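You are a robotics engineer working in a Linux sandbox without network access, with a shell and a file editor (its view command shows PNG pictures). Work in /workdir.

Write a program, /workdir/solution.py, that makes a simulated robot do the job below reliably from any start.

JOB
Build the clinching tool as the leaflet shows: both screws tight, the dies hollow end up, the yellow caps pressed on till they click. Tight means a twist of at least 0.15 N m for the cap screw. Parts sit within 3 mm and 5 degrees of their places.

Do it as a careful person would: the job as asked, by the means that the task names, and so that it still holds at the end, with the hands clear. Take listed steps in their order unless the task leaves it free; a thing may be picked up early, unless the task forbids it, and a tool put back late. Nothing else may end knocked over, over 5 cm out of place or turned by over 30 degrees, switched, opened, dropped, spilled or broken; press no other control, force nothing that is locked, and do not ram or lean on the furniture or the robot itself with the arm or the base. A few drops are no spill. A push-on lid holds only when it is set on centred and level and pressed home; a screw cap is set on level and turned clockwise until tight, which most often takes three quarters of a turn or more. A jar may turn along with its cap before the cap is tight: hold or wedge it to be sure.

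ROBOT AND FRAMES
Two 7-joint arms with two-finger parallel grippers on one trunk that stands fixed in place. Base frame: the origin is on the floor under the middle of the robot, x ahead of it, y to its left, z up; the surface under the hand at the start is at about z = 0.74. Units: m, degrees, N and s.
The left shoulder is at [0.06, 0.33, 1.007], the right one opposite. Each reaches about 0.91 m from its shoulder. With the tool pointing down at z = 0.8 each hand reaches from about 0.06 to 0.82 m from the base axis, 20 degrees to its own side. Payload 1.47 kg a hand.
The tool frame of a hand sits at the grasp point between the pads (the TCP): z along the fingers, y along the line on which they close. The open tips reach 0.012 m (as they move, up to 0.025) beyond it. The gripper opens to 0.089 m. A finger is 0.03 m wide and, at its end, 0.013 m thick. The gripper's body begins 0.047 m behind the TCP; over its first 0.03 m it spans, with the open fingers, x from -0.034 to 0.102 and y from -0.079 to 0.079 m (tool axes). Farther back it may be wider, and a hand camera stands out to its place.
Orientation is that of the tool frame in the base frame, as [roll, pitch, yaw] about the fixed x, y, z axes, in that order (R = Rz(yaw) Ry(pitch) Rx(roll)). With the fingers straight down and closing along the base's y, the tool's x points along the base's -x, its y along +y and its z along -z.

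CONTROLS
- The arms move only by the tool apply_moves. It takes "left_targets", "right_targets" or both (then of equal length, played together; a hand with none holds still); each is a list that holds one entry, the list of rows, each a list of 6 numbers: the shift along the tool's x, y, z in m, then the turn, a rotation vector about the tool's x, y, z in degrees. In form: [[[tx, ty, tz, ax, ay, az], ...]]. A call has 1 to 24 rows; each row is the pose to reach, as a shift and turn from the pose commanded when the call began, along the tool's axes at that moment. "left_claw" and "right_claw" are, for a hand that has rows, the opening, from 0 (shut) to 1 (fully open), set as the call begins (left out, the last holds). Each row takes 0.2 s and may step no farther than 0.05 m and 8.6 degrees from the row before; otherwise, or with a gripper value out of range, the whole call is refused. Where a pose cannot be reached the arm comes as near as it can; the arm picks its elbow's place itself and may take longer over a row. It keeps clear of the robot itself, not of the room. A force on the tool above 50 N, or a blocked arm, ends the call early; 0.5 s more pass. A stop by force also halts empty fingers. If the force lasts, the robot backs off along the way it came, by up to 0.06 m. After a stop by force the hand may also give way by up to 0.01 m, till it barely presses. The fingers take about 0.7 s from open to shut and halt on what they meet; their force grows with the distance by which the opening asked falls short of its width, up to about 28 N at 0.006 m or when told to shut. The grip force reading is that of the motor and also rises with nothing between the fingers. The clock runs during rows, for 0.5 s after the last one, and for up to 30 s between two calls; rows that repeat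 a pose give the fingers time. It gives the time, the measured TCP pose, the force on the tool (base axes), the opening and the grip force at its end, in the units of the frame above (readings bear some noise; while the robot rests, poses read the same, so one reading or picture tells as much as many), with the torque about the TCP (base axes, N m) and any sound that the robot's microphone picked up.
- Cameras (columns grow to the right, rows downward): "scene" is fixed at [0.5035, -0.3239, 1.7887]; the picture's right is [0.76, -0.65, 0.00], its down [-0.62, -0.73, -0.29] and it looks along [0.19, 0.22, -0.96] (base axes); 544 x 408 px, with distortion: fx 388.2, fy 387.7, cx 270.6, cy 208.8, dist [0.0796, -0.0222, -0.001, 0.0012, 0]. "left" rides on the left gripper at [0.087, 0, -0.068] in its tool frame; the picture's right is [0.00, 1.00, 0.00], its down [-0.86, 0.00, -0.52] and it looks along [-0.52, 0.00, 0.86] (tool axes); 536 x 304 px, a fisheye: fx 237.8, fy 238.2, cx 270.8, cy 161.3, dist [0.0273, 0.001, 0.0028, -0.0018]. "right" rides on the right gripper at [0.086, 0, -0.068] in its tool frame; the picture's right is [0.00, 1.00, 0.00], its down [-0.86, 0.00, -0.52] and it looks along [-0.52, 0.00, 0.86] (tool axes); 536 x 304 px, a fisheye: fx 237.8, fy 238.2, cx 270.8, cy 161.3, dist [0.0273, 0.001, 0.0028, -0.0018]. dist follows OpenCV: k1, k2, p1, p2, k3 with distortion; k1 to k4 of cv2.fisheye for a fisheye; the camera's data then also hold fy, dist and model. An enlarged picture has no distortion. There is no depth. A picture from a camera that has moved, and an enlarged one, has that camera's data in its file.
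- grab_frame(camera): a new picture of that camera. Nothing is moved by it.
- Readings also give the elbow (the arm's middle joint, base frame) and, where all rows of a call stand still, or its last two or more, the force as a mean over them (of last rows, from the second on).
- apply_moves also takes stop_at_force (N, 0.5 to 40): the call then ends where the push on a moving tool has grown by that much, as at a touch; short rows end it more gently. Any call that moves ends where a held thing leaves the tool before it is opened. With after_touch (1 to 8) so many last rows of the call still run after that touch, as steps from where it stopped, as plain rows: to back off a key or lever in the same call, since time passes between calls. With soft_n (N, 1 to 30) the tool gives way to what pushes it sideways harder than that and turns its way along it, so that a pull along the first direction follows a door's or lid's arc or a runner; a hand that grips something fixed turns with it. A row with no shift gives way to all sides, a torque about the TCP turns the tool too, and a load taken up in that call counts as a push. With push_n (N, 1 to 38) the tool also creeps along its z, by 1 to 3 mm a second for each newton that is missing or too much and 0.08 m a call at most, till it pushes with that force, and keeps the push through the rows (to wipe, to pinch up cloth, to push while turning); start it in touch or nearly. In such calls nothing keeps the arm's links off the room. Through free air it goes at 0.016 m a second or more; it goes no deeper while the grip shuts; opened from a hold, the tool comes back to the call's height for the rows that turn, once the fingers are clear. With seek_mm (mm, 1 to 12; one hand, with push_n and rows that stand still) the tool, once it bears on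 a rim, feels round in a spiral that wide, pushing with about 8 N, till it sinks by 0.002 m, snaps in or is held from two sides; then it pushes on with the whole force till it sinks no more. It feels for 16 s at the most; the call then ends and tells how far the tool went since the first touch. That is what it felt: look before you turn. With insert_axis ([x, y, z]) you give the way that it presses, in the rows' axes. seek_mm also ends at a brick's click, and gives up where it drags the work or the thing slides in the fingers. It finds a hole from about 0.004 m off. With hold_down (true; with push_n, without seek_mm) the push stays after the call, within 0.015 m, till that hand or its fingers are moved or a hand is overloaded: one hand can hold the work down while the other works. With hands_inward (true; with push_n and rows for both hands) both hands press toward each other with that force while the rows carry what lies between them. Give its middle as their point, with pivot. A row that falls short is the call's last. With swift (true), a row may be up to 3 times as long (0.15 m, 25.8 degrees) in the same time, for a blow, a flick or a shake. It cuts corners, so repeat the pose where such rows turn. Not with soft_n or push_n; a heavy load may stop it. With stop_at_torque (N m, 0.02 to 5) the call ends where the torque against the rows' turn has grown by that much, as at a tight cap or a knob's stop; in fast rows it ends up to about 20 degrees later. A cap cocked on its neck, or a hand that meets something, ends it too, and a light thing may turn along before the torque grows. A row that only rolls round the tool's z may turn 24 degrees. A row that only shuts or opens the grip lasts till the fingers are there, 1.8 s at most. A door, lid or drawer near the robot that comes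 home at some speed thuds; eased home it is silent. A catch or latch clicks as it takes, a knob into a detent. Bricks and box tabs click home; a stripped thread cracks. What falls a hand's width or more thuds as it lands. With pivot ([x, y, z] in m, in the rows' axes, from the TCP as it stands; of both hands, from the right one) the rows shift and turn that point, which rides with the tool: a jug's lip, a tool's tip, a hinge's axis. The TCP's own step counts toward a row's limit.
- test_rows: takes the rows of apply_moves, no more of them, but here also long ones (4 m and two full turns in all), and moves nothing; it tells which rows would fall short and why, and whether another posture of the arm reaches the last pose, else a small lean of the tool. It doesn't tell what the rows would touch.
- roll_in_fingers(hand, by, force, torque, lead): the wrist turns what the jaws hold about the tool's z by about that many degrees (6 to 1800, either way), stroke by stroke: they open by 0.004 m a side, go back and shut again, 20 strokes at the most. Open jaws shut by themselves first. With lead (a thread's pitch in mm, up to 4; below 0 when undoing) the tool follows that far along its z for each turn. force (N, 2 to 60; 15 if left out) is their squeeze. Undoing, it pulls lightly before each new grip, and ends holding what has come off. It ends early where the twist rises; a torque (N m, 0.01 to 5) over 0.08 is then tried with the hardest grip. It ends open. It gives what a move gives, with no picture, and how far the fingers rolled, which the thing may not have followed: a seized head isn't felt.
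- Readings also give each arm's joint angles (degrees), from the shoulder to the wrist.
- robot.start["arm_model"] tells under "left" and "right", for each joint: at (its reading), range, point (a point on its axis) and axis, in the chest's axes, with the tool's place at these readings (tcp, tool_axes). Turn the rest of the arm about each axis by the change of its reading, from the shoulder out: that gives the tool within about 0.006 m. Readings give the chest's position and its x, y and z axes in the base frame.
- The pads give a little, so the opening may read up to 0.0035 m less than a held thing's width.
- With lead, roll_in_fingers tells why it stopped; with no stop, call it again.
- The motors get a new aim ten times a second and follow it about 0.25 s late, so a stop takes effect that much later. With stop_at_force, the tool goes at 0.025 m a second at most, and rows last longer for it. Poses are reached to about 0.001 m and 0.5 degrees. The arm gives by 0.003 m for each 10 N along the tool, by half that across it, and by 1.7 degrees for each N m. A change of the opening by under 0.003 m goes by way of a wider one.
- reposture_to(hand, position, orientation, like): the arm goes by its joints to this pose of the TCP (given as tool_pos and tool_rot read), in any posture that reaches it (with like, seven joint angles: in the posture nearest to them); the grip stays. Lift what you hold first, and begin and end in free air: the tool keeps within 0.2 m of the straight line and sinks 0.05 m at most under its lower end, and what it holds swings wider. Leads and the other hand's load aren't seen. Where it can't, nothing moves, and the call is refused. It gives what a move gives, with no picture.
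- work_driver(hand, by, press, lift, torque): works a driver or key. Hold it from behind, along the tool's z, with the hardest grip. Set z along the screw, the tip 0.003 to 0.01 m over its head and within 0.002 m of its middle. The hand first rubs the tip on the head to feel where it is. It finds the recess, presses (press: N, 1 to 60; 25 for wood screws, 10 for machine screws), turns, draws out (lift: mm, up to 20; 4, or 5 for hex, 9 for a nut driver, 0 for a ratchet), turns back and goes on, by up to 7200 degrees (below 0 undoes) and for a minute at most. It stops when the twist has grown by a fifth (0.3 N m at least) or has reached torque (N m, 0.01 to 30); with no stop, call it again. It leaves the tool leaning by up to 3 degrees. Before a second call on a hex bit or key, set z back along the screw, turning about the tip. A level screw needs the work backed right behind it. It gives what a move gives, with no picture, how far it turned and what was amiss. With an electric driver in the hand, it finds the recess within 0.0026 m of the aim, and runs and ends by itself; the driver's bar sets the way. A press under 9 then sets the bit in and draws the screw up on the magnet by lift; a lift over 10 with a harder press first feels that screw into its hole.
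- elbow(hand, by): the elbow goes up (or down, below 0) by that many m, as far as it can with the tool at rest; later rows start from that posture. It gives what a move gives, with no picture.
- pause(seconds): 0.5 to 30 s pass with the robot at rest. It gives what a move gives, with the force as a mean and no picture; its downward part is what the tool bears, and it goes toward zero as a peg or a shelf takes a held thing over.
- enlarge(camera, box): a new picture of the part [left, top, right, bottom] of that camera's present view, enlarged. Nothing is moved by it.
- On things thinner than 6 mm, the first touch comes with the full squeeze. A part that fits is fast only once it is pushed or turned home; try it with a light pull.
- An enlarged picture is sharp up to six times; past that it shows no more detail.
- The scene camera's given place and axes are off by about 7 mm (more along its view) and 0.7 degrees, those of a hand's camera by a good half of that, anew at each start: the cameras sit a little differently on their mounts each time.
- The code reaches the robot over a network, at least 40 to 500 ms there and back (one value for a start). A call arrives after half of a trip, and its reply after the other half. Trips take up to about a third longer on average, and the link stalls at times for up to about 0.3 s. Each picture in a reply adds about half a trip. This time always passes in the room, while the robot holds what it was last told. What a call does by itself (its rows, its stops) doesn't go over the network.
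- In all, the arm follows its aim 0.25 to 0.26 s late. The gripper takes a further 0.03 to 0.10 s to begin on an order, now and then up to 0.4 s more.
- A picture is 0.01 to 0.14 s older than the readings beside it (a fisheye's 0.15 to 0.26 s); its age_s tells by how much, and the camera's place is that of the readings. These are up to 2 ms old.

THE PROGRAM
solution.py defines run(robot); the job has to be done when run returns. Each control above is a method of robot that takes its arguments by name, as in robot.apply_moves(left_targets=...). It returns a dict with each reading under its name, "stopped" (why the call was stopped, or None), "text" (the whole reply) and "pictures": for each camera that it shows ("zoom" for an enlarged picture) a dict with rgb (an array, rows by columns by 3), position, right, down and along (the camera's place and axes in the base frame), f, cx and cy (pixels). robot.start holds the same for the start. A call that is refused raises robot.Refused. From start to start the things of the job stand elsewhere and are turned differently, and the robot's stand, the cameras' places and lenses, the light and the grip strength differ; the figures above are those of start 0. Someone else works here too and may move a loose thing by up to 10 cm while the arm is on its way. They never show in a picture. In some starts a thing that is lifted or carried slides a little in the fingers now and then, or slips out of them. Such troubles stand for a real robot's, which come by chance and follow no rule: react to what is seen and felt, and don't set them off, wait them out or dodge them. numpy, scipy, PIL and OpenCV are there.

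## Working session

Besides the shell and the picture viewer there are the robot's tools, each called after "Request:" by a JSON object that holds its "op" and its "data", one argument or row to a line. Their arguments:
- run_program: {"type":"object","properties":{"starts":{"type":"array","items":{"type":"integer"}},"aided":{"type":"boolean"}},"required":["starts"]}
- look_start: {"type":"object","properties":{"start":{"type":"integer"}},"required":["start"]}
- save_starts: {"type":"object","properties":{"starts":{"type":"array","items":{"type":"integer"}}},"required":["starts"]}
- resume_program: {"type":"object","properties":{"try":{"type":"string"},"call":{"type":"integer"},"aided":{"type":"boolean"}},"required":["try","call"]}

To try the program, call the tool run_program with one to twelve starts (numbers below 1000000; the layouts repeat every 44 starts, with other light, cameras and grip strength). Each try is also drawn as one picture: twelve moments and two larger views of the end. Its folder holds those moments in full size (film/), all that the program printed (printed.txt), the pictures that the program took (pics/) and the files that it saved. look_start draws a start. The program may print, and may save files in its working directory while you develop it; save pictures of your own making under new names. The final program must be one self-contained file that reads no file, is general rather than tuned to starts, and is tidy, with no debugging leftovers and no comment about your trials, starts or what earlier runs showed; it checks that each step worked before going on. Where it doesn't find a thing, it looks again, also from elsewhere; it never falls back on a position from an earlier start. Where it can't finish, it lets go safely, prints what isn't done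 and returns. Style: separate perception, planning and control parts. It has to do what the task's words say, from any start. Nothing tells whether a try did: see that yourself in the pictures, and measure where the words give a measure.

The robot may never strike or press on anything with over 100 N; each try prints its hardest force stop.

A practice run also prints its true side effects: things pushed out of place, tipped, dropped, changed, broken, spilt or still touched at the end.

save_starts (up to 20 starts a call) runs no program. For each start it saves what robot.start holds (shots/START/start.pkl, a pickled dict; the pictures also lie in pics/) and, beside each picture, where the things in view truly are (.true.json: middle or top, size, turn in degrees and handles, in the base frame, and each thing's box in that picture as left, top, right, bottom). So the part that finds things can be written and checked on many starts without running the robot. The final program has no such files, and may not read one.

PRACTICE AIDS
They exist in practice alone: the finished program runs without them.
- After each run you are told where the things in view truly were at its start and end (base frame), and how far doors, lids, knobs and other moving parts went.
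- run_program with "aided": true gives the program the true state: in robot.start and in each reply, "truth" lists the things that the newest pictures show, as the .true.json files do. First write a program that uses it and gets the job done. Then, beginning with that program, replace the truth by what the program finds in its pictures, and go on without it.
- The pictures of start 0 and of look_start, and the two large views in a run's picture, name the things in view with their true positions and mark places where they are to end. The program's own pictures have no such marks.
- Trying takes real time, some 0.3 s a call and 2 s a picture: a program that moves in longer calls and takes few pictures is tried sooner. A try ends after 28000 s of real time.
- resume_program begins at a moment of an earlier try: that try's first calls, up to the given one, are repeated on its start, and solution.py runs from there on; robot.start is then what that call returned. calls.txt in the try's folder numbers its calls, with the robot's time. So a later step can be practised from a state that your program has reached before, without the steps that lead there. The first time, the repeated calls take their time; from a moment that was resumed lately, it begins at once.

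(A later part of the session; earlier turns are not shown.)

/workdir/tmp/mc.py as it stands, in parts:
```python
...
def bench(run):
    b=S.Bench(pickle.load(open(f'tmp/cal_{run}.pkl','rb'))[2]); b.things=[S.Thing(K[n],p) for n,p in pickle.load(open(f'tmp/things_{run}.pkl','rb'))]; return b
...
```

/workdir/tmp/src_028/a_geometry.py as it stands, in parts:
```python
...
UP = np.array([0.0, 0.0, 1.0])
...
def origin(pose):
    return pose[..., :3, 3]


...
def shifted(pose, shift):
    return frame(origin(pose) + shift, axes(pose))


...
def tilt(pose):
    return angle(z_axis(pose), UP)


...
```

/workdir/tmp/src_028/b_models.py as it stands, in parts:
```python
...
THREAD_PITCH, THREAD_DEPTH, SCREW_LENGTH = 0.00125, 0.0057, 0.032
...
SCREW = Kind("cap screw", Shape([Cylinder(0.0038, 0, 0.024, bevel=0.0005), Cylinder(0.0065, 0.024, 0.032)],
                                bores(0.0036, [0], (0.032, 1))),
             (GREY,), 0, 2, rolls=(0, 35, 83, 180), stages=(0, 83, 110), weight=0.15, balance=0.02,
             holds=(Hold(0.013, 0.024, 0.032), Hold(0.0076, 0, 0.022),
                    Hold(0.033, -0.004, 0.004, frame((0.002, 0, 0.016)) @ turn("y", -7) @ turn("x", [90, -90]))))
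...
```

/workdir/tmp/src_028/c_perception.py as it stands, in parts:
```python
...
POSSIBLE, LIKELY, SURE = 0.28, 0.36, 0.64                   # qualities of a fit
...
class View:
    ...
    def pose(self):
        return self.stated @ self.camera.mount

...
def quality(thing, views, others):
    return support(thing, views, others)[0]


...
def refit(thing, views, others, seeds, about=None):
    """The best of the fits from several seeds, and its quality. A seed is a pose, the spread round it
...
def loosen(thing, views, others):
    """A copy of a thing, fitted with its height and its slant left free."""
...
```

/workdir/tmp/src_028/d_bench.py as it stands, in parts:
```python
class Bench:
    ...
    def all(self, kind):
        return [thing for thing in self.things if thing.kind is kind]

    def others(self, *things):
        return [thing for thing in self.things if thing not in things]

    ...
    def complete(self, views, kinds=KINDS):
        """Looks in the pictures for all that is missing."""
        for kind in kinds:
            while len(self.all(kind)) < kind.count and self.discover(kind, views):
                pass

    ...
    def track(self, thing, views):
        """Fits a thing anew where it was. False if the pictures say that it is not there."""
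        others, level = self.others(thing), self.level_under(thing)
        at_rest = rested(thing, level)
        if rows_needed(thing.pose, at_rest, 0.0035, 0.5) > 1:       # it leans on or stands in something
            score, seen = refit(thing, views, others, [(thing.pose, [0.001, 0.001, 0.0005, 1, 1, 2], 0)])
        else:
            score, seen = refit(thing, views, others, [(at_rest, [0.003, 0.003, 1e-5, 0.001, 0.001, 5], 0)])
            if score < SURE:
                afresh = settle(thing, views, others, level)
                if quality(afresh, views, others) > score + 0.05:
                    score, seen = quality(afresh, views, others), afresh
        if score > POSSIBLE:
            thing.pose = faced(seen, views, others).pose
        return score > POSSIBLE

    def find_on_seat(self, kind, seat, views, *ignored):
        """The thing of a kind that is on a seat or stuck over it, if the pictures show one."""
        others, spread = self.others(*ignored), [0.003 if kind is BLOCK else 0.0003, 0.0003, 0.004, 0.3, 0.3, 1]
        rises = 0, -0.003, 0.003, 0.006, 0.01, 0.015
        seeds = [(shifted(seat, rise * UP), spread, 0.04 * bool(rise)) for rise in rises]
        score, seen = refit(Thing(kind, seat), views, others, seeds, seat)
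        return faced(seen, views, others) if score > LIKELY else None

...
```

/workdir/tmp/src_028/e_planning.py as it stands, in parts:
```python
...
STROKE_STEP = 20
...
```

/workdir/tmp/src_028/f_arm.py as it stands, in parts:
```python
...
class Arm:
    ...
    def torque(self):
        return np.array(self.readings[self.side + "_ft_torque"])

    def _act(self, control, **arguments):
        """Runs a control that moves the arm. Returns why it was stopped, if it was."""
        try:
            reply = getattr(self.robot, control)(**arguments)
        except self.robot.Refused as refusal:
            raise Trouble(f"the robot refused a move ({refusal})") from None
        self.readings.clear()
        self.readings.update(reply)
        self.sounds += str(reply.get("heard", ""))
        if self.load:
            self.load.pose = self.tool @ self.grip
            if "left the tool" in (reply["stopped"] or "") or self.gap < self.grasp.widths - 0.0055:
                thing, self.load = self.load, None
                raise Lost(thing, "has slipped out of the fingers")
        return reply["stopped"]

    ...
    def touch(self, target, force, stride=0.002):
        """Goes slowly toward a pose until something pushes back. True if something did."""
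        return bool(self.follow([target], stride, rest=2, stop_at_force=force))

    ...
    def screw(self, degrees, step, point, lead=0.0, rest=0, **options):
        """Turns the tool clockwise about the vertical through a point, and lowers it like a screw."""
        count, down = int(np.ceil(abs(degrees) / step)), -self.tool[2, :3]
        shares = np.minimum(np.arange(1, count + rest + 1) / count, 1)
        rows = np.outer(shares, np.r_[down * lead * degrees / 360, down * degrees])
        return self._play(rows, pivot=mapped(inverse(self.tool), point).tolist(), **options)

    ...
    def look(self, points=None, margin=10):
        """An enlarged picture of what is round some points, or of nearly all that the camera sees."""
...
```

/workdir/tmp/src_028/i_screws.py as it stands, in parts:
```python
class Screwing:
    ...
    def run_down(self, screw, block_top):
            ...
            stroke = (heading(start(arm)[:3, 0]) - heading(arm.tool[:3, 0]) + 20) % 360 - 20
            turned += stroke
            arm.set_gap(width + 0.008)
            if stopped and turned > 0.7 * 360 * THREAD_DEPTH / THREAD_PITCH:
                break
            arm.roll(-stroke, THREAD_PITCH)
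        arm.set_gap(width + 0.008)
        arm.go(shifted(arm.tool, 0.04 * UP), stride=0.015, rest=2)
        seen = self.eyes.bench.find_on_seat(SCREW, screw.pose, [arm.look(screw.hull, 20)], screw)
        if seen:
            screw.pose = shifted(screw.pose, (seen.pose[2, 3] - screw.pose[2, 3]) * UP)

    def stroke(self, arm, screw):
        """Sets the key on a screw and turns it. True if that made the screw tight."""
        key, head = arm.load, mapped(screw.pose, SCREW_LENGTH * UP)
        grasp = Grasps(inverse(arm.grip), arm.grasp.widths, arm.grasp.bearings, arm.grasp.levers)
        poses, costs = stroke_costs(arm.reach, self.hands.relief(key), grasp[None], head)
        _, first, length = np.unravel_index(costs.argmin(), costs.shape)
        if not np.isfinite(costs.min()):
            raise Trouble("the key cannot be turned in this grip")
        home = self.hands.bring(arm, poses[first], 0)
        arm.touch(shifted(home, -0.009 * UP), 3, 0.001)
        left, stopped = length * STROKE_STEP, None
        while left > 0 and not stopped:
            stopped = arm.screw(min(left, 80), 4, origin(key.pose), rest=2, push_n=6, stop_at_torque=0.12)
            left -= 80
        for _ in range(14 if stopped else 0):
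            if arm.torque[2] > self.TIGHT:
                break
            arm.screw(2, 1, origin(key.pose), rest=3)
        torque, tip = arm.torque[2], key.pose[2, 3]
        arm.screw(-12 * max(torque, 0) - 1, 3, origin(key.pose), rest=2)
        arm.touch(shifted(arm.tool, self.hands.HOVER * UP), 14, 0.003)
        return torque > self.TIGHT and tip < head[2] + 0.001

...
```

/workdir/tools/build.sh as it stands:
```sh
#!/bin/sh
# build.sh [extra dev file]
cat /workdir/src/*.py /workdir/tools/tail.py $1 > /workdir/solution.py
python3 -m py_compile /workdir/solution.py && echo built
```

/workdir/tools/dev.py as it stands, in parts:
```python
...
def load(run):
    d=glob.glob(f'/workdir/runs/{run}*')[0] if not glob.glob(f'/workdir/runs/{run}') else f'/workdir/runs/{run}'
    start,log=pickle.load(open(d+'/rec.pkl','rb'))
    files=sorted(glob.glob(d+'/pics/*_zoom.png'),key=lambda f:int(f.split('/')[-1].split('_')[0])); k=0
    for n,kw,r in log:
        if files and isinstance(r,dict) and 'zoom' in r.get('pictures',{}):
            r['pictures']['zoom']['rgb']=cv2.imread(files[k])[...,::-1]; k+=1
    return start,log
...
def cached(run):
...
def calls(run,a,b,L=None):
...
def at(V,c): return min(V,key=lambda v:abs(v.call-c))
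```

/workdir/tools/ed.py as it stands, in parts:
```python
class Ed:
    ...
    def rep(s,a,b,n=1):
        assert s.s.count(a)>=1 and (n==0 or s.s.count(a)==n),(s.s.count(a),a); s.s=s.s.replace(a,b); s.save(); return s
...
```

View /workdir/tmp/a.png

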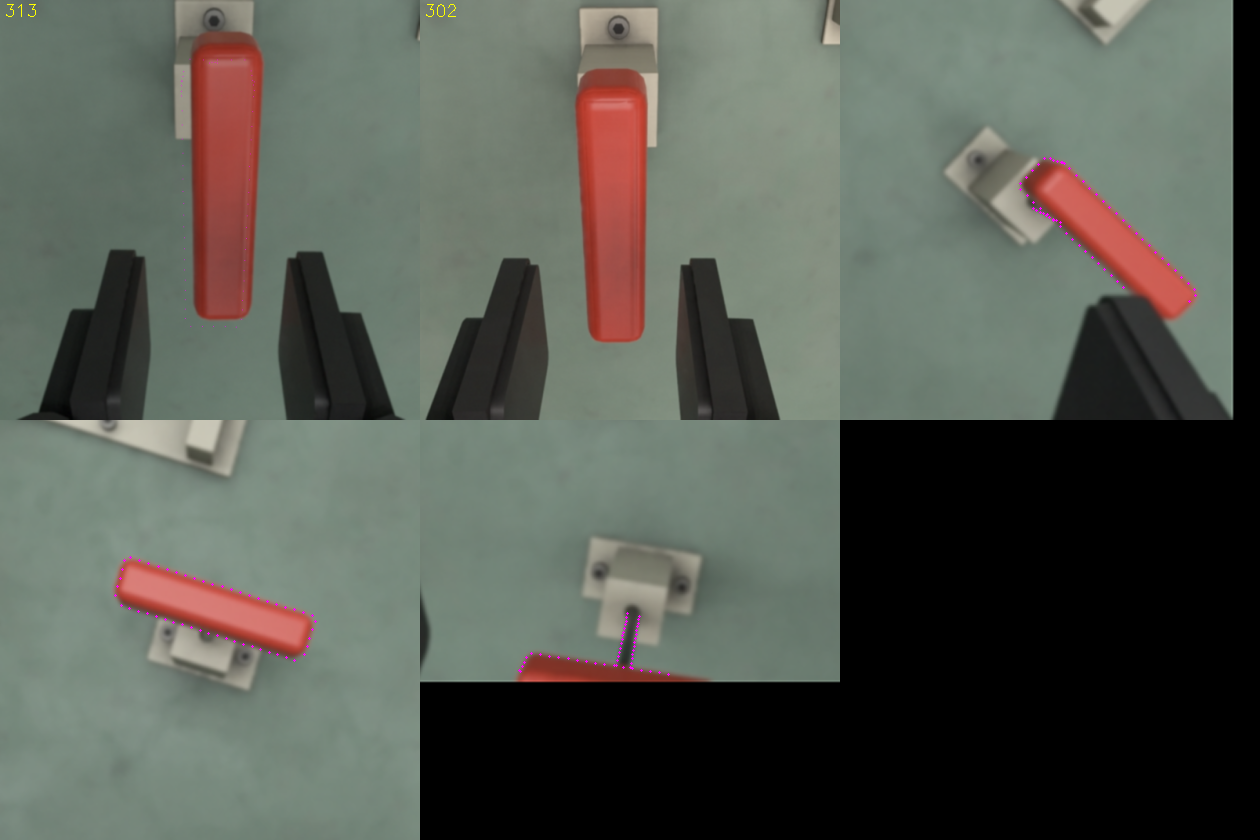

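```bash
cd /workdir && python3 - <<'E'
exec(open('/workdir/tools/dev.py').read())
for d in sorted(glob.glob('runs/02[58]_*')):
    start,log=pickle.load(open(d+'/rec.pkl','rb'))
    out=[]
    for i,(n,k,r) in enumerate(log):
        if n=='apply_moves' and k.get('stop_at_force')==3 and log[i+1][1].get('push_n')==6:
            h='left' if 'left_targets' in k else 'right'
            z0=[q for a,b,q in log[:i] if a=='apply_moves'][-1][h+'_tool_pos'][2]
            j=i+1
            while log[j][1].get('stop_at_force')!=14: j+=1
            out.append('%s %.1f→%.1f'%('T' if r['stopped'] else '-',(r[h+'_tool_pos'][2]-z0+0.004)*1000,(log[j-2][2][h+'_tool_pos'][2]-z0+0.004)*1000))
    print(d[5:],' | '.join(out))
V,b,base=cached('028_start27'); v=at(V,313)
b.complete(V[2:22],(S.HOLDER,S.KEY)); key=b.all(S.KEY)[0]; o=b.others(key)
f=S.loosen(key,[v],o); print(S.quality(key,[v],o),S.quality(f,[v],o),f.centre-key.centre,S.tilt(f.pose))
E
```

```text
025_start0 - -8.1→-8.3 | - -8.4→-13.2 | - -9.8→-14.2
025_start1 T -3.5→-7.4 | T -6.3→-6.5
025_start11 T -3.6→-8.6 | T -3.2→-6.4
025_start14 T -3.2→-7.2 | T -2.0→-7.0
025_start16 T -0.6→-4.5 | - -7.3→-8.7 | - -8.6→-13.6
025_start17 T -3.3→-6.9 | T -2.6→-6.3
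025_start19 T -3.3→-7.1 | T -2.0→-6.9
025_start9 T -3.1→-8.1 | T -2.2→-5.8
028_start20 T -3.1→-6.9 | T -2.9→-7.6
028_start21 T -2.0→-6.7 | - -9.1→-11.9
028_start22 T -1.2→-6.6 | T -3.7→-7.2
028_start23 T -0.8→-0.8 | T -2.8→-6.2 | T -3.1→-6.5
028_start24 T -2.9→-6.6 | T -2.5→-6.7
028_start25 T -2.9→-6.7 | T -1.2→-1.3 | T -6.2→-6.1
028_start26 T -1.8→-1.7 | T -3.1→-6.8 | T -1.8→-5.7
028_start27 - -9.4→-31.0 | - -8.6→-30.7 | - -9.2→-9.2 | - -9.8→-14.5 | T -4.5→-9.3
0.27797380089759827 0.8167842626571655 [ 0.0003  0.0006 -0.0012] 2.366841984582232
```

```bash
cd /workdir && python3 - <<'E'
exec(open('/workdir/tools/dev.py').read())
start,log=L=pickle.load(open('runs/028_start21/rec.pkl','rb'))
for a,b in((347,350),(394,397),(474,477)): calls('',a,b,L); print()
L=pickle.load(open('runs/028_start22/rec.pkl','rb'))
for a,b in((201,204),(642,645)): calls('',a,b,L); print()
for d in sorted(glob.glob('runs/028_*')):
    start,log=pickle.load(open(d+'/rec.pkl','rb')); out=[]
    for i,(n,k,r) in enumerate(log):
        if n=='apply_moves' and 'pivot' in k and log[i+2][1].get('stop_at_force')==14:
            h='left' if 'left_targets' in k else 'right'
            out.append('Tz%.2f F%s'%(r[h+'_ft_torque'][2],np.round(r.get(h+'_mean force',r[h+'_wrist_force']),1)))
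    print(d[5:],' | '.join(out))
E
grep -h "fit_in_hand" runs/028_*/trace.txt | awk '{print $7}' | tr -d ')m' | sort -n | awk '{a[NR]=$1} END{print NR, a[1],a[int(NR*.05)],a[int(NR/2)],a[int(NR*.9)],a[int(NR*.95)],a[NR]}'
```

```text
347 607 l app 10 0.3911 0.3297 0.7855 F-0.9 -0.2 -0.9 Tz-0.03 g28.3/0 force=5  
348 608 l app 3 0.3913 0.3297 0.7857 F0.2 0.2 1.5 Tz-0.01 g16.5/23 claw=0.0  
349 610 l app 5 0.3920 0.3303 0.7983 F-0.1 0.1 -0.7 Tz0.03 g16.5/23 force=14  
350 613 l app 21 0.4525 0.1181 0.8415 F-0.8 -1.1 1.2 Tz0.00 g0.0/17  the held thing left the tool; the comman 

394 712 l app 10 0.4358 0.2791 0.7723 F-0.3 0.3 0.4 Tz0.00 g28.4/0 force=5  
395 714 l app 3 0.4358 0.2791 0.7723 F-0.2 -0.5 0.1 Tz-0.01 g15.9/23 claw=0.0  
396 715 l app 5 0.4358 0.2790 0.7844 F-0.6 0.1 -1.2 Tz-0.01 g15.9/23 force=14  
397 718 l app 21 0.5026 0.3159 0.8143 F0.0 0.6 0.9 Tz-0.01 g0.0/18  the held thing left the tool; the comman 

474 890 l app 10 0.6676 0.3018 0.7872 F0.0 1.2 -0.6 Tz0.04 g27.5/0 force=5  
475 891 l app 3 0.6676 0.3018 0.7872 F0.2 0.3 0.7 Tz0.01 g15.5/23 claw=0.0  
476 893 l app 5 0.6676 0.3020 0.7989 F0.2 -0.5 -0.7 Tz-0.04 g15.5/22 force=14  
477 896 l app 21 0.6342 0.2005 0.8669 F0.0 -1.0 1.7 Tz0.00 g0.0/19  the held thing left the tool; the comman 

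201 360 l app 2 0.5890 -0.0541 0.7693 F0.4 0.3 -0.6 Tz0.00 g25.0/0   
202 362 l app 3 0.5890 -0.0541 0.7693 F0.1 0.3 0.0 Tz-0.02 g11.5/28 claw=0.0  
203 364 l app 5 0.5892 -0.0545 0.7813 F-0.3 0.7 -0.1 Tz-0.03 g11.5/28 force=14  
204 366 l app 20 0.5453 -0.0656 0.8013 F-1.0 -1.7 0.5 Tz0.04 g0.0/23  the held thing left the tool; the comman 

642 1196 l app 2 0.5936 0.1295 0.7687 F0.3 0.1 -0.1 Tz0.00 g38.4/0   
643 1198 l app 3 0.5935 0.1295 0.7686 F0.4 0.1 0.8 Tz0.03 g25.2/28 claw=0.0  
644 1199 l app 5 0.5939 0.1293 0.7811 F0.5 -1.5 0.0 Tz0.02 g25.2/28 force=14  
645 1202 l app 17 0.4920 0.0902 0.8631 F-0.4 -1.1 1.5 Tz0.01 g0.0/23  the held thing left the tool; the comman 

028_start20 Tz0.34 F[-0.9 -1.8 -0.9] | Tz0.34 F[ 1.  -1.4  0.3]
028_start21 Tz0.39 F[ 0.5 -0.8  0. ] | Tz0.41 F[ 0.6 -0.5  0.3]
028_start22 Tz0.39 F[-1.5 -1.5  0.2] | Tz0.34 F[-0.8 -2.4  0.6]
028_start23 Tz0.03 F[0.2 0.4 5.3] | Tz0.36 F[ 0.1 -1.1 -0.5] | Tz0.35 F[ 1.2 -0.4 -0.8]
028_start24 Tz0.38 F[-1.9 -2.4  0.8] | Tz0.37 F[ 0.3 -2.3  0.5]
028_start25 Tz0.35 F[-0.1 -1.  -0.1] | Tz-0.02 F[-0.5  0.1  5.9] | Tz0.37 F[ 0.9 -1.3  0.4]
028_start26 Tz-0.01 F[0.  0.  5.3] | Tz0.38 F[-0.7 -1.6  0. ] | Tz0.34 F[ 0.6 -0.6  0.2]
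028_start27 Tz0.26 F[ 1.2  7.2 -0.8] | Tz0.24 F[ 1.1  7.2 -1.4] | Tz0.01 F[-0.1  0.6  5.1] | Tz0.38 F[-1.3 -1.6  0.3] | Tz0.37 F[ 0.4 -2.   0.2]
155 -6.0 -0.8 0.0 0.6 1.3 4.2
```

```bash
cd /workdir && cat tools/ed.py; python3 - <<'E'
exec(open('/workdir/tools/ed.py').read())
Ed('d_').rep('''            score, seen = refit(thing, views, others, [(thing.pose, [0.001, 0.001, 0.0005, 1, 1, 2], 0)])
''','''            score, seen = refit(thing, views, others, [(thing.pose, [0.001, 0.001, 0.0005, 1, 1, 2], 0)])
            if score < SURE and quality(loosen(thing, views, others), views, others) > score + 0.2:
                return False
''')
e=Ed('i_')
e.rep('''        seen = self.eyes.bench.find_on_seat(SCREW, screw.pose, [arm.look(screw.hull, 20)], screw)
''','''        sunk = min(turned / 360 * THREAD_PITCH, screw.pose[2, 3] + SCREW.holds[0].bottom - block_top)
        screw.pose = shifted(screw.pose, -sunk * UP)
        seen = self.eyes.bench.find_on_seat(SCREW, screw.pose, [arm.look(screw.hull, 20)], screw)
''')
e.rep('''        arm.touch(shifted(home, -0.009 * UP), 3, 0.001)
        left, stopped = length * STROKE_STEP, None
''','''        met = arm.touch(shifted(home, -0.012 * UP), 3, 0.001)
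        left, stopped = length * STROKE_STEP if met else 0, None
''')
e.rep('''            if arm.torque[2] > self.TIGHT:
''','''            if arm.twist(head) > self.TIGHT:
''')
e.rep('''        torque, tip = arm.torque[2], key.pose[2, 3]
''','''        torque, tip = arm.twist(head), key.pose[2, 3]
''')
Ed('f_').rep('''    def _act(self''','''    def twist(self, point):
        """The torque on the tool about the vertical through a point."""
        return self.torque[2] + np.cross(origin(self.tool) - point, self.force)[2]

    def _act(self''')
E
cat src/i_screws.py | sed -n 30,75p
```

```text
class Ed:
    def __init__(s,name):
        import glob; s.p=glob.glob(f'/workdir/src/{name}*')[0]; s.s=open(s.p).read()
    def rep(s,a,b,n=1):
        assert s.s.count(a)>=1 and (n==0 or s.s.count(a)==n),(s.s.count(a),a); s.s=s.s.replace(a,b); s.save(); return s
    def cut(s,a,b,new):
        i=s.s.index(a); j=len(s.s) if b is None else s.s.index(b,i+1); s.s=s.s[:i]+new+s.s[j:]; s.save(); return s
    def save(s): open(s.p,'w').write(s.s)
            if abs(arm.gap - width) > 0.004:
                break
            stopped = arm.roll(2 * swing_back, THREAD_PITCH, stop_at_torque=0.1)
            stroke = (heading(start(arm)[:3, 0]) - heading(arm.tool[:3, 0]) + 20) % 360 - 20
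            turned += stroke
            arm.set_gap(width + 0.008)
            if stopped and turned > 0.7 * 360 * THREAD_DEPTH / THREAD_PITCH:
                break
            arm.roll(-stroke, THREAD_PITCH)
        arm.set_gap(width + 0.008)
        arm.go(shifted(arm.tool, 0.04 * UP), stride=0.015, rest=2)
        sunk = min(turned / 360 * THREAD_PITCH, screw.pose[2, 3] + SCREW.holds[0].bottom - block_top)
        screw.pose = shifted(screw.pose, -sunk * UP)
        seen = self.eyes.bench.find_on_seat(SCREW, screw.pose, [arm.look(screw.hull, 20)], screw)
        if seen:
            screw.pose = shifted(screw.pose, (seen.pose[2, 3] - screw.pose[2, 3]) * UP)

    def stroke(self, arm, screw):
        """Sets the key on a screw and turns it. True if that made the screw tight."""
        key, head = arm.load, mapped(screw.pose, SCREW_LENGTH * UP)
        grasp = Grasps(inverse(arm.grip), arm.grasp.widths, arm.grasp.bearings, arm.grasp.levers)
        poses, costs = stroke_costs(arm.reach, self.hands.relief(key), grasp[None], head)
        _, first, length = np.unravel_index(costs.argmin(), costs.shape)
        if not np.isfinite(costs.min()):
            raise Trouble("the key cannot be turned in this grip")
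        home = self.hands.bring(arm, poses[first], 0)
        met = arm.touch(shifted(home, -0.012 * UP), 3, 0.001)
        left, stopped = length * STROKE_STEP if met else 0, None
        while left > 0 and not stopped:
            stopped = arm.screw(min(left, 80), 4, origin(key.pose), rest=2, push_n=6, stop_at_torque=0.12)
            left -= 80
        for _ in range(14 if stopped else 0):
            if arm.twist(head) > self.TIGHT:
                break
            arm.screw(2, 1, origin(key.pose), rest=3)
        torque, tip = arm.twist(head), key.pose[2, 3]
        arm.screw(-12 * max(torque, 0) - 1, 3, origin(key.pose), rest=2)
        arm.touch(shifted(arm.tool, self.hands.HOVER * UP), 14, 0.003)
        return torque > self.TIGHT and tip < head[2] + 0.001

    def tighten(self, arm, screw):
        if not any(self.stroke(arm, screw) for _ in range(24)):
            raise Trouble("a screw does not come tight")
```

```bash
cd /workdir && sed -i 's/shifted(home, -0.012 \* UP), 3, 0.001/shifted(home, -0.014 * UP), 3, 0.001/' src/i_screws.py && sed -n '395,400p' runs/028_start27/calls.txt | cut -c1-300; tools/build.sh tools/trace.py; df -h /workdir | tail -1; du -sh runs
```

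```text
395 802.3 s apply_moves
396 804.0 s apply_moves
397 805.8 s apply_moves
398 807.4 s apply_moves
399 809.8 s apply_moves
400 814.6 s apply_moves
built
/dev/vda        252G  2.8G   79G   4% /
1.3G	runs
```

Request:
{"op": "run_program", "data": {
  "starts": [47,48,49,51,52,56,57,71]
}}

```text
start 47: the program ran to its end; ended at 1153 s after 651 calls; force stops 0; side effects: none; picture: runs/029_start47/film.png
truly, at the start (base frame, m): die block middle [0.715, 0.24, 0.749], turned -83.0 degrees; clinch die middle [0.477, 0.375, 0.755], turned -169.0 degrees; guide pillar middle [0.647, 0.542, 0.792], turned 141.0 degrees; die spring middle [0.433, -0.194, 0.762], turned 114.0 degrees; clinch die middle [0.498, 0.246, 0.755], turned -124.0 degrees; guide pillar middle [0.373, 0.29, 0.792], turned -133.0 degrees; die spring middle [0.712, -0.136, 0.762], turned 91.0 degrees; punch plate middle [0.59, -0.134, 0.782], turned 90.0 degrees; cap screw middle [0.337, 0.085, 0.756], turned 8.0 degrees; stop cap middle [0.747, 0.095, 0.75], turned 11.0 degrees; cap screw middle [0.642, -0.015, 0.756], turned 107.0 degrees; stop cap middle [0.41, -0.131, 0.75], turned -20.0 degrees; t-handle hex key middle [0.49, -0.332, 0.811], turned -90.0 degrees
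truly, at the end (base frame, m): die block middle [0.52, 0.05, 0.774], turned -90.0 degrees; clinch die middle [0.52, 0.063, 0.78], turned 75.0 degrees; guide pillar middle [0.52, 0.134, 0.797], turned 81.0 degrees; die spring middle [0.521, -0.035, 0.792], turned -177.0 degrees; clinch die middle [0.52, 0.036, 0.78], turned 160.0 degrees; guide pillar middle [0.52, -0.034, 0.797], turned -157.0 degrees; die spring middle [0.52, 0.134, 0.792], turned 133.0 degrees; punch plate middle [0.52, 0.049, 0.83], turned 90.0 degrees; cap screw middle [0.52, 0.09, 0.775], turned -43.0 degrees; stop cap middle [0.52, 0.134, 0.844], turned 20.0 degrees; cap screw middle [0.52, 0.01, 0.775], turned 87.0 degrees; stop cap middle [0.52, -0.034, 0.844], turned -4.0 degrees; t-handle hex key middle [0.49, -0.331, 0.811], turned -90.0 degrees
Trying to fit die 2 of 2: the die has slipped out of the fingers.
Trying to fit die 2 of 2: the die could not be gripped.
The clinching tool is built.

start 48: the program ran to its end; ended at 1329 s after 755 calls; force stops 0; side effects: none; picture: runs/029_start48/film.png
truly, at the start (base frame, m): die block middle [0.548, 0.336, 0.749], turned -125.0 degrees; clinch die middle [0.453, 0.219, 0.755], turned 119.0 degrees; guide pillar middle [0.711, 0.126, 0.792], turned 140.0 degrees; die spring middle [0.434, -0.022, 0.762], turned -83.0 degrees; clinch die middle [0.622, 0.581, 0.755], turned -19.0 degrees; guide pillar middle [0.634, 0.532, 0.792], turned -53.0 degrees; die spring middle [0.613, -0.303, 0.762], turned -118.0 degrees; punch plate middle [0.596, -0.044, 0.775], turned 53.0 degrees; cap screw middle [0.737, 0.368, 0.756], turned 131.0 degrees; stop cap middle [0.446, 0.084, 0.75], turned -146.0 degrees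; cap screw middle [0.605, 0.454, 0.756], turned 103.0 degrees; stop cap middle [0.73, 0.008, 0.75], turned -142.0 degrees; t-handle hex key middle [0.54, -0.282, 0.811], turned -90.0 degrees
truly, at the end (base frame, m): die block middle [0.57, 0.1, 0.774], turned 90.0 degrees; clinch die middle [0.57, 0.086, 0.78], turned 40.0 degrees; guide pillar middle [0.57, 0.016, 0.797], turned 116.0 degrees; die spring middle [0.571, 0.016, 0.792], turned -107.0 degrees; clinch die middle [0.571, 0.114, 0.78], turned 145.0 degrees; guide pillar middle [0.57, 0.184, 0.797], turned -57.0 degrees; die spring middle [0.571, 0.184, 0.792], turned 63.0 degrees; punch plate middle [0.57, 0.1, 0.83], turned 90.0 degrees; cap screw middle [0.57, 0.06, 0.775], turned 69.0 degrees; stop cap middle [0.57, 0.016, 0.844], turned -169.0 degrees; cap screw middle [0.57, 0.14, 0.775], turned 161.0 degrees; stop cap middle [0.57, 0.184, 0.844], turned -149.0 degrees; t-handle hex key middle [0.539, -0.281, 0.811], turned -90.0 degrees
Trying to fit die 2 of 2: the die is not where it was.
The clinching tool is built.

start 49: the program ran to its end; ended at 1222 s after 657 calls; force stops 0; side effects: none; picture: runs/029_start49/film.png
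truly, at the start (base frame, m): die block middle [0.387, 0.239, 0.749], turned 13.0 degrees; clinch die middle [0.262, 0.337, 0.755], turned -39.0 degrees; guide pillar middle [0.566, 0.091, 0.792], turned 91.0 degrees; die spring middle [0.597, -0.121, 0.762], turned 171.0 degrees; clinch die middle [0.326, 0.393, 0.755], turned -76.0 degrees; guide pillar middle [0.54, 0.01, 0.792], turned 158.0 degrees; die spring middle [0.412, -0.212, 0.762], turned -44.0 degrees; punch plate middle [0.287, -0.266, 0.77], turned 64.0 degrees; cap screw middle [0.585, 0.028, 0.756], turned -89.0 degrees; stop cap middle [0.268, -0.027, 0.75], turned -157.0 degrees; cap screw middle [0.255, 0.304, 0.756], turned 86.0 degrees; stop cap middle [0.576, -0.062, 0.75], turned -46.0 degrees; t-handle hex key middle [0.39, -0.382, 0.811], turned -90.0 degrees
truly, at the end (base frame, m): die block middle [0.42, 0.001, 0.774], turned -90.0 degrees; clinch die middle [0.42, -0.013, 0.78], turned -95.0 degrees; guide pillar middle [0.42, 0.084, 0.797], turned 93.0 degrees; die spring middle [0.421, 0.084, 0.792], turned -122.0 degrees; clinch die middle [0.42, 0.015, 0.78], turned 174.0 degrees; guide pillar middle [0.42, -0.084, 0.797], turned 134.0 degrees; die spring middle [0.421, -0.084, 0.792], turned -36.0 degrees; punch plate middle [0.42, 0.0, 0.83], turned 90.0 degrees; cap screw middle [0.42, -0.04, 0.775], turned -173.0 degrees; stop cap middle [0.42, 0.084, 0.844], turned -114.0 degrees; cap screw middle [0.42, 0.04, 0.775], turned 8.0 degrees; stop cap middle [0.42, -0.084, 0.844], turned -44.0 degrees; t-handle hex key middle [0.39, -0.38, 0.811], turned -90.0 degrees
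Trying to fit spring 2 of 2: the spring is not where it was.
The clinching tool is built.

start 51: the program ran to its end; ended at 1172 s after 670 calls; force stops 0; side effects: none; picture: runs/029_start51/film.png
truly, at the start (base frame, m): die block middle [0.442, 0.455, 0.749], turned -39.0 degrees; clinch die middle [0.351, 0.531, 0.755], turned -65.0 degrees; guide pillar middle [0.343, 0.392, 0.792], turned -145.0 degrees; die spring middle [0.452, -0.076, 0.762], turned -34.0 degrees; clinch die middle [0.603, 0.23, 0.755], turned 113.0 degrees; guide pillar middle [0.492, 0.347, 0.792], turned 147.0 degrees; die spring middle [0.368, -0.06, 0.762], turned 86.0 degrees; punch plate middle [0.624, -0.265, 0.766], turned -114.0 degrees; cap screw middle [0.618, 0.356, 0.756], turned -135.0 degrees; stop cap middle [0.487, -0.235, 0.75], turned -126.0 degrees; cap screw middle [0.565, 0.174, 0.756], turned 65.0 degrees; stop cap middle [0.337, -0.11, 0.75], turned -164.0 degrees; t-handle hex key middle [0.44, -0.282, 0.811], turned -90.0 degrees; leaflet middle [0.831, 0.202, 0.873], turned -107.0 degrees
truly, at the end (base frame, m): die block middle [0.47, 0.1, 0.774], turned 90.0 degrees; clinch die middle [0.471, 0.114, 0.78], turned 173.0 degrees; guide pillar middle [0.47, 0.184, 0.797], turned -173.0 degrees; die spring middle [0.471, 0.015, 0.792], turned -29.0 degrees; clinch die middle [0.471, 0.085, 0.78], turned 21.0 degrees; guide pillar middle [0.47, 0.016, 0.797], turned 122.0 degrees; die spring middle [0.471, 0.185, 0.792], turned 127.0 degrees; punch plate middle [0.47, 0.1, 0.83], turned -90.0 degrees; cap screw middle [0.47, 0.14, 0.775], turned 162.0 degrees; stop cap middle [0.47, 0.184, 0.844], turned 4.0 degrees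; cap screw middle [0.47, 0.06, 0.775], turned 56.0 degrees; stop cap middle [0.47, 0.016, 0.844], turned -134.0 degrees; t-handle hex key middle [0.439, -0.282, 0.811], turned -90.0 degrees
Trying to put the key back: the hex key is not in its holder.
The clinching tool is built.

start 52: the program ran to its end; ended at 1177 s after 656 calls; force stops 0; side effects: none; picture: runs/029_start52/film.png
truly, at the start (base frame, m): die block middle [0.415, 0.485, 0.749], turned 3.0 degrees; clinch die middle [0.301, 0.172, 0.755], turned -120.0 degrees; guide pillar middle [0.466, 0.236, 0.792], turned -93.0 degrees; die spring middle [0.756, -0.168, 0.762], turned -3.0 degrees; clinch die middle [0.446, 0.317, 0.755], turned -82.0 degrees; guide pillar middle [0.668, 0.479, 0.792], turned 92.0 degrees; die spring middle [0.343, 0.086, 0.762], turned -164.0 degrees; punch plate middle [0.535, -0.084, 0.782], turned -95.0 degrees; cap screw middle [0.635, 0.26, 0.756], turned -180.0 degrees; stop cap middle [0.725, -0.111, 0.75], turned -107.0 degrees; cap screw middle [0.652, 0.366, 0.756], turned -150.0 degrees; stop cap middle [0.307, -0.158, 0.75], turned 10.0 degrees; t-handle hex key middle [0.44, -0.332, 0.811], turned -90.0 degrees; leaflet middle [0.815, 0.143, 0.873], turned -98.0 degrees
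truly, at the end (base frame, m): die block middle [0.47, 0.05, 0.774], turned -90.0 degrees; clinch die middle [0.47, 0.036, 0.78], turned -82.0 degrees; guide pillar middle [0.47, -0.034, 0.797], turned -118.0 degrees; die spring middle [0.47, 0.135, 0.792], turned 37.0 degrees; clinch die middle [0.47, 0.064, 0.78], turned 102.0 degrees; guide pillar middle [0.47, 0.134, 0.797], turned 60.0 degrees; die spring middle [0.47, -0.034, 0.792], turned -167.0 degrees; punch plate middle [0.469, 0.05, 0.83], turned -90.0 degrees; cap screw middle [0.47, 0.01, 0.775], turned 146.0 degrees; stop cap middle [0.47, 0.134, 0.844], turned -38.0 degrees; cap screw middle [0.47, 0.09, 0.775], turned 90.0 degrees; stop cap middle [0.47, -0.034, 0.844], turned 7.0 degrees; t-handle hex key middle [0.439, -0.328, 0.811], turned -90.0 degrees
Trying to put the key back: the hex key is not in its holder.
Trying to fit spring 1 of 2: the spring could not be gripped.
The clinching tool is built.

start 56: the program ran to its end; ended at 1465 s after 773 calls; force stops 0; side effects: none; picture: runs/029_start56/film.png
truly, at the start (base frame, m): die block middle [0.405, 0.384, 0.749], turned -146.0 degrees; clinch die middle [0.425, 0.581, 0.755], turned 97.0 degrees; guide pillar middle [0.273, 0.301, 0.792], turned -120.0 degrees; die spring middle [0.265, 0.163, 0.762], turned 96.0 degrees; clinch die middle [0.413, 0.518, 0.755], turned 78.0 degrees; guide pillar middle [0.592, 0.133, 0.792], turned -133.0 degrees; die spring middle [0.263, -0.197, 0.762], turned -42.0 degrees; punch plate middle [0.541, -0.093, 0.768], turned 149.0 degrees; cap screw middle [0.734, 0.394, 0.756], turned -162.0 degrees; stop cap middle [0.377, -0.177, 0.75], turned -175.0 degrees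; cap screw middle [0.557, 0.38, 0.756], turned 57.0 degrees; stop cap middle [0.532, 0.133, 0.75], turned -174.0 degrees; t-handle hex key middle [0.39, -0.282, 0.811], turned -90.0 degrees; leaflet middle [0.814, 0.145, 0.873], turned -100.0 degrees
truly, at the end (base frame, m): die block middle [0.42, 0.1, 0.774], turned 90.0 degrees; clinch die middle [0.42, 0.115, 0.78], turned -38.0 degrees; guide pillar middle [0.42, 0.184, 0.797], turned 121.0 degrees; die spring middle [0.419, 0.016, 0.792], turned 105.0 degrees; clinch die middle [0.42, 0.086, 0.78], turned -37.0 degrees; guide pillar middle [0.42, 0.016, 0.797], turned -154.0 degrees; die spring middle [0.42, 0.185, 0.792], turned 101.0 degrees; punch plate middle [0.42, 0.1, 0.83], turned 90.0 degrees; cap screw middle [0.42, 0.14, 0.775], turned 121.0 degrees; stop cap middle [0.42, 0.184, 0.844], turned -135.0 degrees; cap screw middle [0.42, 0.06, 0.775], turned -21.0 degrees; stop cap middle [0.42, 0.016, 0.844], turned -167.0 degrees; t-handle hex key middle [0.39, -0.28, 0.811], turned -90.0 degrees
Trying to fit pillar 2 of 2: the pillar is not in its seat.
Trying to fit spring 1 of 2: the spring has slipped out of the fingers.
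Trying to fit spring 2 of 2: the spring has slipped out of the fingers.
The clinching tool is built.

start 57: the program ran to its end; ended at 1571 s after 855 calls; force stops 0; side effects: none; picture: runs/029_start57/film.png
truly, at the start (base frame, m): die block middle [0.656, 0.365, 0.749], turned 179.0 degrees; clinch die middle [0.323, 0.293, 0.755], turned 49.0 degrees; guide pillar middle [0.382, 0.335, 0.792], turned -113.0 degrees; die spring middle [0.299, -0.272, 0.762], turned 83.0 degrees; clinch die middle [0.517, 0.118, 0.755], turned -86.0 degrees; guide pillar middle [0.384, 0.455, 0.792], turned 2.0 degrees; die spring middle [0.309, 0.058, 0.762], turned -4.0 degrees; punch plate middle [0.593, -0.169, 0.766], turned 110.0 degrees; cap screw middle [0.502, 0.103, 0.745], turned -94.0 degrees; stop cap middle [0.289, -0.042, 0.75], turned 72.0 degrees; cap screw middle [0.344, 0.096, 0.745], turned -57.0 degrees; stop cap middle [0.501, 0.034, 0.75], turned 135.0 degrees; t-handle hex key middle [0.39, -0.332, 0.811], turned -90.0 degrees
truly, at the end (base frame, m): die block middle [0.42, 0.05, 0.774], turned 90.0 degrees; clinch die middle [0.42, 0.064, 0.78], turned 88.0 degrees; guide pillar middle [0.42, -0.034, 0.797], turned -163.0 degrees; die spring middle [0.421, 0.134, 0.792], turned 135.0 degrees; clinch die middle [0.42, 0.037, 0.78], turned -53.0 degrees; guide pillar middle [0.42, 0.134, 0.797], turned 128.0 degrees; die spring middle [0.421, -0.034, 0.792], turned 1.0 degrees; punch plate middle [0.42, 0.05, 0.83], turned 90.0 degrees; cap screw middle [0.42, 0.01, 0.775], turned 179.0 degrees; stop cap middle [0.42, 0.134, 0.844], turned 110.0 degrees; cap screw middle [0.42, 0.09, 0.775], turned -15.0 degrees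; stop cap middle [0.42, -0.034, 0.844], turned 158.0 degrees; t-handle hex key middle [0.39, -0.331, 0.811], turned -90.0 degrees
Trying to fit die 2 of 2: the die has slipped out of the fingers.
Trying to fit pillar 2 of 2: the pillar has slipped out of the fingers.
The clinching tool is built.

start 71: the program ran to its end; ended at 1177 s after 665 calls; force stops 0; side effects: none; picture: runs/029_start71/film.png
truly, at the start (base frame, m): die block middle [0.296, 0.234, 0.749], turned 13.0 degrees; clinch die middle [0.276, 0.402, 0.755], turned 113.0 degrees; guide pillar middle [0.266, 0.477, 0.792], turned 4.0 degrees; die spring middle [0.644, -0.193, 0.762], turned 133.0 degrees; clinch die middle [0.353, 0.375, 0.755], turned -38.0 degrees; guide pillar middle [0.407, 0.599, 0.792], turned -88.0 degrees; die spring middle [0.282, -0.081, 0.762], turned -47.0 degrees; punch plate middle [0.498, 0.065, 0.777], turned 33.0 degrees; cap screw middle [0.724, 0.427, 0.756], turned 82.0 degrees; stop cap middle [0.366, -0.077, 0.75], turned -91.0 degrees; cap screw middle [0.488, 0.382, 0.756], turned -54.0 degrees; stop cap middle [0.236, 0.086, 0.75], turned 59.0 degrees; t-handle hex key middle [0.39, -0.232, 0.811], turned -90.0 degrees; leaflet middle [0.76, 0.148, 0.873], turned -102.0 degrees
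truly, at the end (base frame, m): die block middle [0.42, 0.15, 0.774], turned 90.0 degrees; clinch die middle [0.42, 0.137, 0.78], turned 99.0 degrees; guide pillar middle [0.42, 0.066, 0.797], turned -55.0 degrees; die spring middle [0.42, 0.234, 0.792], turned -179.0 degrees; clinch die middle [0.421, 0.164, 0.78], turned 55.0 degrees; guide pillar middle [0.42, 0.234, 0.797], turned -113.0 degrees; die spring middle [0.42, 0.066, 0.792], turned -42.0 degrees; punch plate middle [0.42, 0.15, 0.83], turned -90.0 degrees; stop cap middle [0.42, 0.066, 0.844], turned -77.0 degrees; cap screw middle [0.42, 0.11, 0.775], turned -114.0 degrees; stop cap middle [0.42, 0.234, 0.844], turned 113.0 degrees; t-handle hex key middle [0.391, -0.229, 0.811], turned -90.0 degrees
Trying to fit die 1 of 2: the die has slipped out of the fingers.
The clinching tool is built.
```

```bash
cd /workdir; python3 tools/verify.py 029; for s in 47 48 49 51 52 56 57 71; do echo == $s; grep -B3 -A5 TROUBLE runs/029_start$s/trace.txt | grep -v -E "recover done|find_on_seat .* none" | cut -c1-125; done
```

```text
029_start47 peaks ['0.40', '0.38'] snaps 2 heard ['snap', 'thud'] maxF 9
029_start48 peaks ['0.39', '0.34'] snaps 2 heard ['snap'] maxF 10
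029_start49 peaks ['0.34', '0.37'] snaps 2 heard ['snap'] maxF 12
029_start51 peaks ['0.38', '0.36'] snaps 2 heard ['snap'] maxF 10
029_start52 peaks ['0.38', '0.40'] snaps 2 heard ['snap'] maxF 9
029_start56 peaks ['0.35', '0.35'] snaps 2 heard ['snap'] maxF 11
029_start57 peaks ['0.38', '0.39'] snaps 2 heard ['snap'] maxF 10
029_start71 peaks ['0.40', '0.38'] snaps 2 heard ['snap'] maxF 11
== 47
 383   695 find_on_seat die q0.90 d(0.2 0.0 0.6)mm (-0.0 0.1 -0.0)deg 
 383   695 plan_move die L c2.2 seat w16 b6 lean0/0 spin-2/-60 
 388   703 track die True q0.82 d(-0.0 -0.0 -0.0)mm (-0.0 0.0 0.0)deg 
 395   717 TROUBLE the die has slipped out of the fingers 
 409   739 discover die [0.4808 0.293  0.755 ] T0 q0.90 
 409   739 plan_move die L c2.2 seat w16 b6 lean0/0 spin3/-60 
 414   747 track die True q0.85 d(-0.2 -0.1 -0.0)mm (-0.0 0.0 0.0)deg 
 420   757 TROUBLE the die could not be gripped 
 434   779 discover die [0.4833 0.3883 0.755 ] T0 q0.89 
 434   779 plan_move die L c2.2 seat w16 b6 lean0/0 spin-8/-60 
 438   786 track die True q0.87 d(-0.1 -0.1 -0.0)mm (-0.0 0.0 -0.0)deg 
== 48
 499   914 find_on_seat die q0.84 d(-0.0 0.0 0.2)mm (-0.0 -0.0 0.0)deg 
 499   914 plan_move die L c3.6 seat w16 b6 lean0/0 spin66/-67 
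 505   923 track die False q0.00 d(0.0 0.0 0.0)mm (0.0 0.0 0.0)deg 
 505   923 TROUBLE the die is not where it was 
 520   946 discover die [0.6223 0.6191 0.755 ] T0 q0.87 
 534   969 discover pillar [0.5765 0.577  0.753 ] T96 q0.64 
 534   969 plan_move die L c2.3 seat w16 b6 lean0/0 spin2/-67 
== 49
 519   979 find_on_seat spring q0.82 d(0.6 0.3 -1.0)mm (-0.2 0.2 0.0)deg 
 519   979 plan_move spring R c0.6 seat w31 b20 lean0/0 spin7/11 
 525   989 track spring False q0.00 d(0.0 0.0 0.0)mm (0.0 0.0 0.0)deg 
 525   989 TROUBLE the spring is not where it was 
 539  1012 discover spring [ 0.6505 -0.1495  0.762 ] T0 q0.88 
 539  1012 plan_move spring R c0.6 seat w31 b20 lean0/0 spin-25/11 
 544  1020 track spring True q0.73 d(0.0 -0.2 0.0)mm (-0.0 -0.0 -0.0)deg 
== 51
 401   704 fit_in_hand q0.68 d(1.8 0.2 0.8)mm (-0.1 0.9 -0.1)deg 
 405   714 lower short -1.4 calls 3 F[-1.71 -0.31  4.25]  
 409   719 track hex key False q0.22 d(0.0 0.0 0.0)mm (0.0 0.0 0.0)deg 
 409   719 TROUBLE the hex key is not in its holder 
 424   745 discover hex key [ 0.4391 -0.2866  0.8098] T4 q0.65 
 424   745 plan_move die L c2.2 seat w16 b6 lean0/0 spin13/-59 
 432   762 track die True q0.92 d(-0.3 -0.6 -0.0)mm (0.0 -0.0 -0.0)deg 
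 443   780 fit_in_hand q0.79 d(0.2 0.4 -0.2)mm (-0.0 0.4 -0.0)deg 
== 52
 319   590 fit_in_hand q0.62 d(0.3 0.1 -0.1)mm (0.1 0.2 -0.2)deg 
 326   604 lower short -0.5 calls 3 F[-0.7  0.3  0.2]  
 330   608 track hex key False q0.26 d(0.0 0.0 0.0)mm (0.0 0.0 0.0)deg 
 330   608 TROUBLE the hex key is not in its holder 
 343   629 discover hex key [ 0.4378 -0.328   0.81  ] T3 q0.76 
 343   629 plan_move die R c2.2 seat w16 b6 lean0/0 spin-12/48 
 348   642 track die True q0.75 d(-0.3 0.3 0.0)mm (0.0 -0.0 0.0)deg 
 356   657 fit_in_hand q0.79 d(0.2 -0.0 -0.4)mm (0.1 0.6 -0.0)deg 
--
 442   806 find_on_seat pillar q0.77 d(-0.1 -0.2 0.4)mm (-0.2 -0.2 0.0)deg 
 442   806 plan_move spring L c0.6 seat w31 b20 lean0/0 spin-8/12 
 447   812 track spring True q0.73 d(0.3 -0.3 0.0)mm (0.0 0.0 -0.0)deg 
 454   824 TROUBLE the spring could not be gripped 
 470   851 discover spring [0.3795 0.1483 0.762 ] T0 q0.81 
 470   851 plan_move spring R c0.8 seat w31 b20 lean0/0 spin-21/-6 
 479   874 track spring True q0.69 d(0.1 0.5 0.0)mm (0.0 0.0 0.0)deg 
== 56
 457   882 lower short -0.9 calls 3 F[-0.61  1.1   3.01]  
 475   909 TROUBLE the pillar is not in its seat 
 491   936 discover pillar [0.4145 0.2422 0.7648] T73 q0.62 [8.8s]
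 504   965 discover pillar [0.4147 0.2422 0.765 ] T73 q0.58 [7.0s]
--
 528  1013 find_on_seat pillar q0.82 d(0.0 0.1 -0.0)mm (0.3 0.2 -0.0)deg 
 528  1013 plan_move spring R c0.6 seat w31 b20 lean0/0 spin-10/16 
 535  1024 track spring True q0.70 d(0.4 0.3 -0.0)mm (0.0 0.0 -0.0)deg 
 542  1038 TROUBLE the spring has slipped out of the fingers 
 556  1063 discover spring [0.3099 0.0906 0.762 ] T0 q0.86 
 556  1063 plan_move spring R c0.6 seat w31 b20 lean0/0 spin5/16 
 561  1074 track spring True q0.75 d(-0.1 0.0 0.0)mm (0.0 0.0 -0.0)deg 
--
 584  1114 find_on_seat spring q0.87 d(-0.5 0.3 0.6)mm (-0.1 0.3 0.0)deg 
 584  1114 plan_move spring L c0.6 seat w31 b20 lean0/0 spin2/22 
 593  1136 track spring True q0.80 d(0.6 -0.3 0.0)mm (0.0 0.0 -0.0)deg 
 600  1149 TROUBLE the spring has slipped out of the fingers 
 613  1166 can_follow NO 
 617  1172 discover spring [ 0.3796 -0.1723  0.7552] T90 q0.65 
 629  1191 discover yellow cap [ 0.4334 -0.1614  0.7497] T0 q0.84 
== 57
 552  1034 find_on_seat die q0.77 d(-0.1 -0.0 1.1)mm (0.0 -0.0 -0.0)deg 
 552  1034 plan_move die R c3.0 seat w16 b6 lean10/10 spin-31/45 
 557  1039 track die True q0.78 d(0.0 -0.6 -0.0)mm (0.0 0.0 0.0)deg 
 562  1048 TROUBLE the die has slipped out of the fingers 
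 581  1079 discover die [0.324  0.2939 0.755 ] T0 q0.68 
 581  1079 plan_move die L c3.2 seat w16 b6 lean0/0 spin-122/-53 
 587  1094 track die True q0.94 d(0.2 0.4 -0.0)mm (-0.0 0.0 -0.0)deg 
--
 629  1164 find_on_seat pillar q0.83 d(0.0 -0.0 -0.4)mm (-0.4 -0.1 0.0)deg 
 629  1164 plan_move pillar L c0.4 seat w16 b32 lean0/0 spin8/-2 
 635  1173 track pillar True q0.76 d(-0.2 -0.6 0.0)mm (0.0 -0.0 -0.0)deg 
 642  1188 TROUBLE the pillar has slipped out of the fingers 
 657  1215 discover pillar [0.2395 0.2567 0.753 ] T96 q0.54 [5.3s]
 673  1249 discover pillar [0.2399 0.2568 0.753 ] T96 q0.68 
== 71
 371   684 track hex key True q0.80 d(-0.0 -0.5 -0.0)mm (-0.2 0.3 0.2)deg 
 371   684 plan_move die L c2.2 seat w16 b6 lean0/0 spin-4/-62 
 379   697 track die True q0.81 d(-0.1 0.2 -0.0)mm (-0.0 0.0 0.0)deg 
 384   709 TROUBLE the die has slipped out of the fingers 
 398   729 discover die [0.3984 0.3695 0.748 ] T90 q0.68 
 415   754 discover die [0.3982 0.3698 0.7472] T89 q0.77 
```

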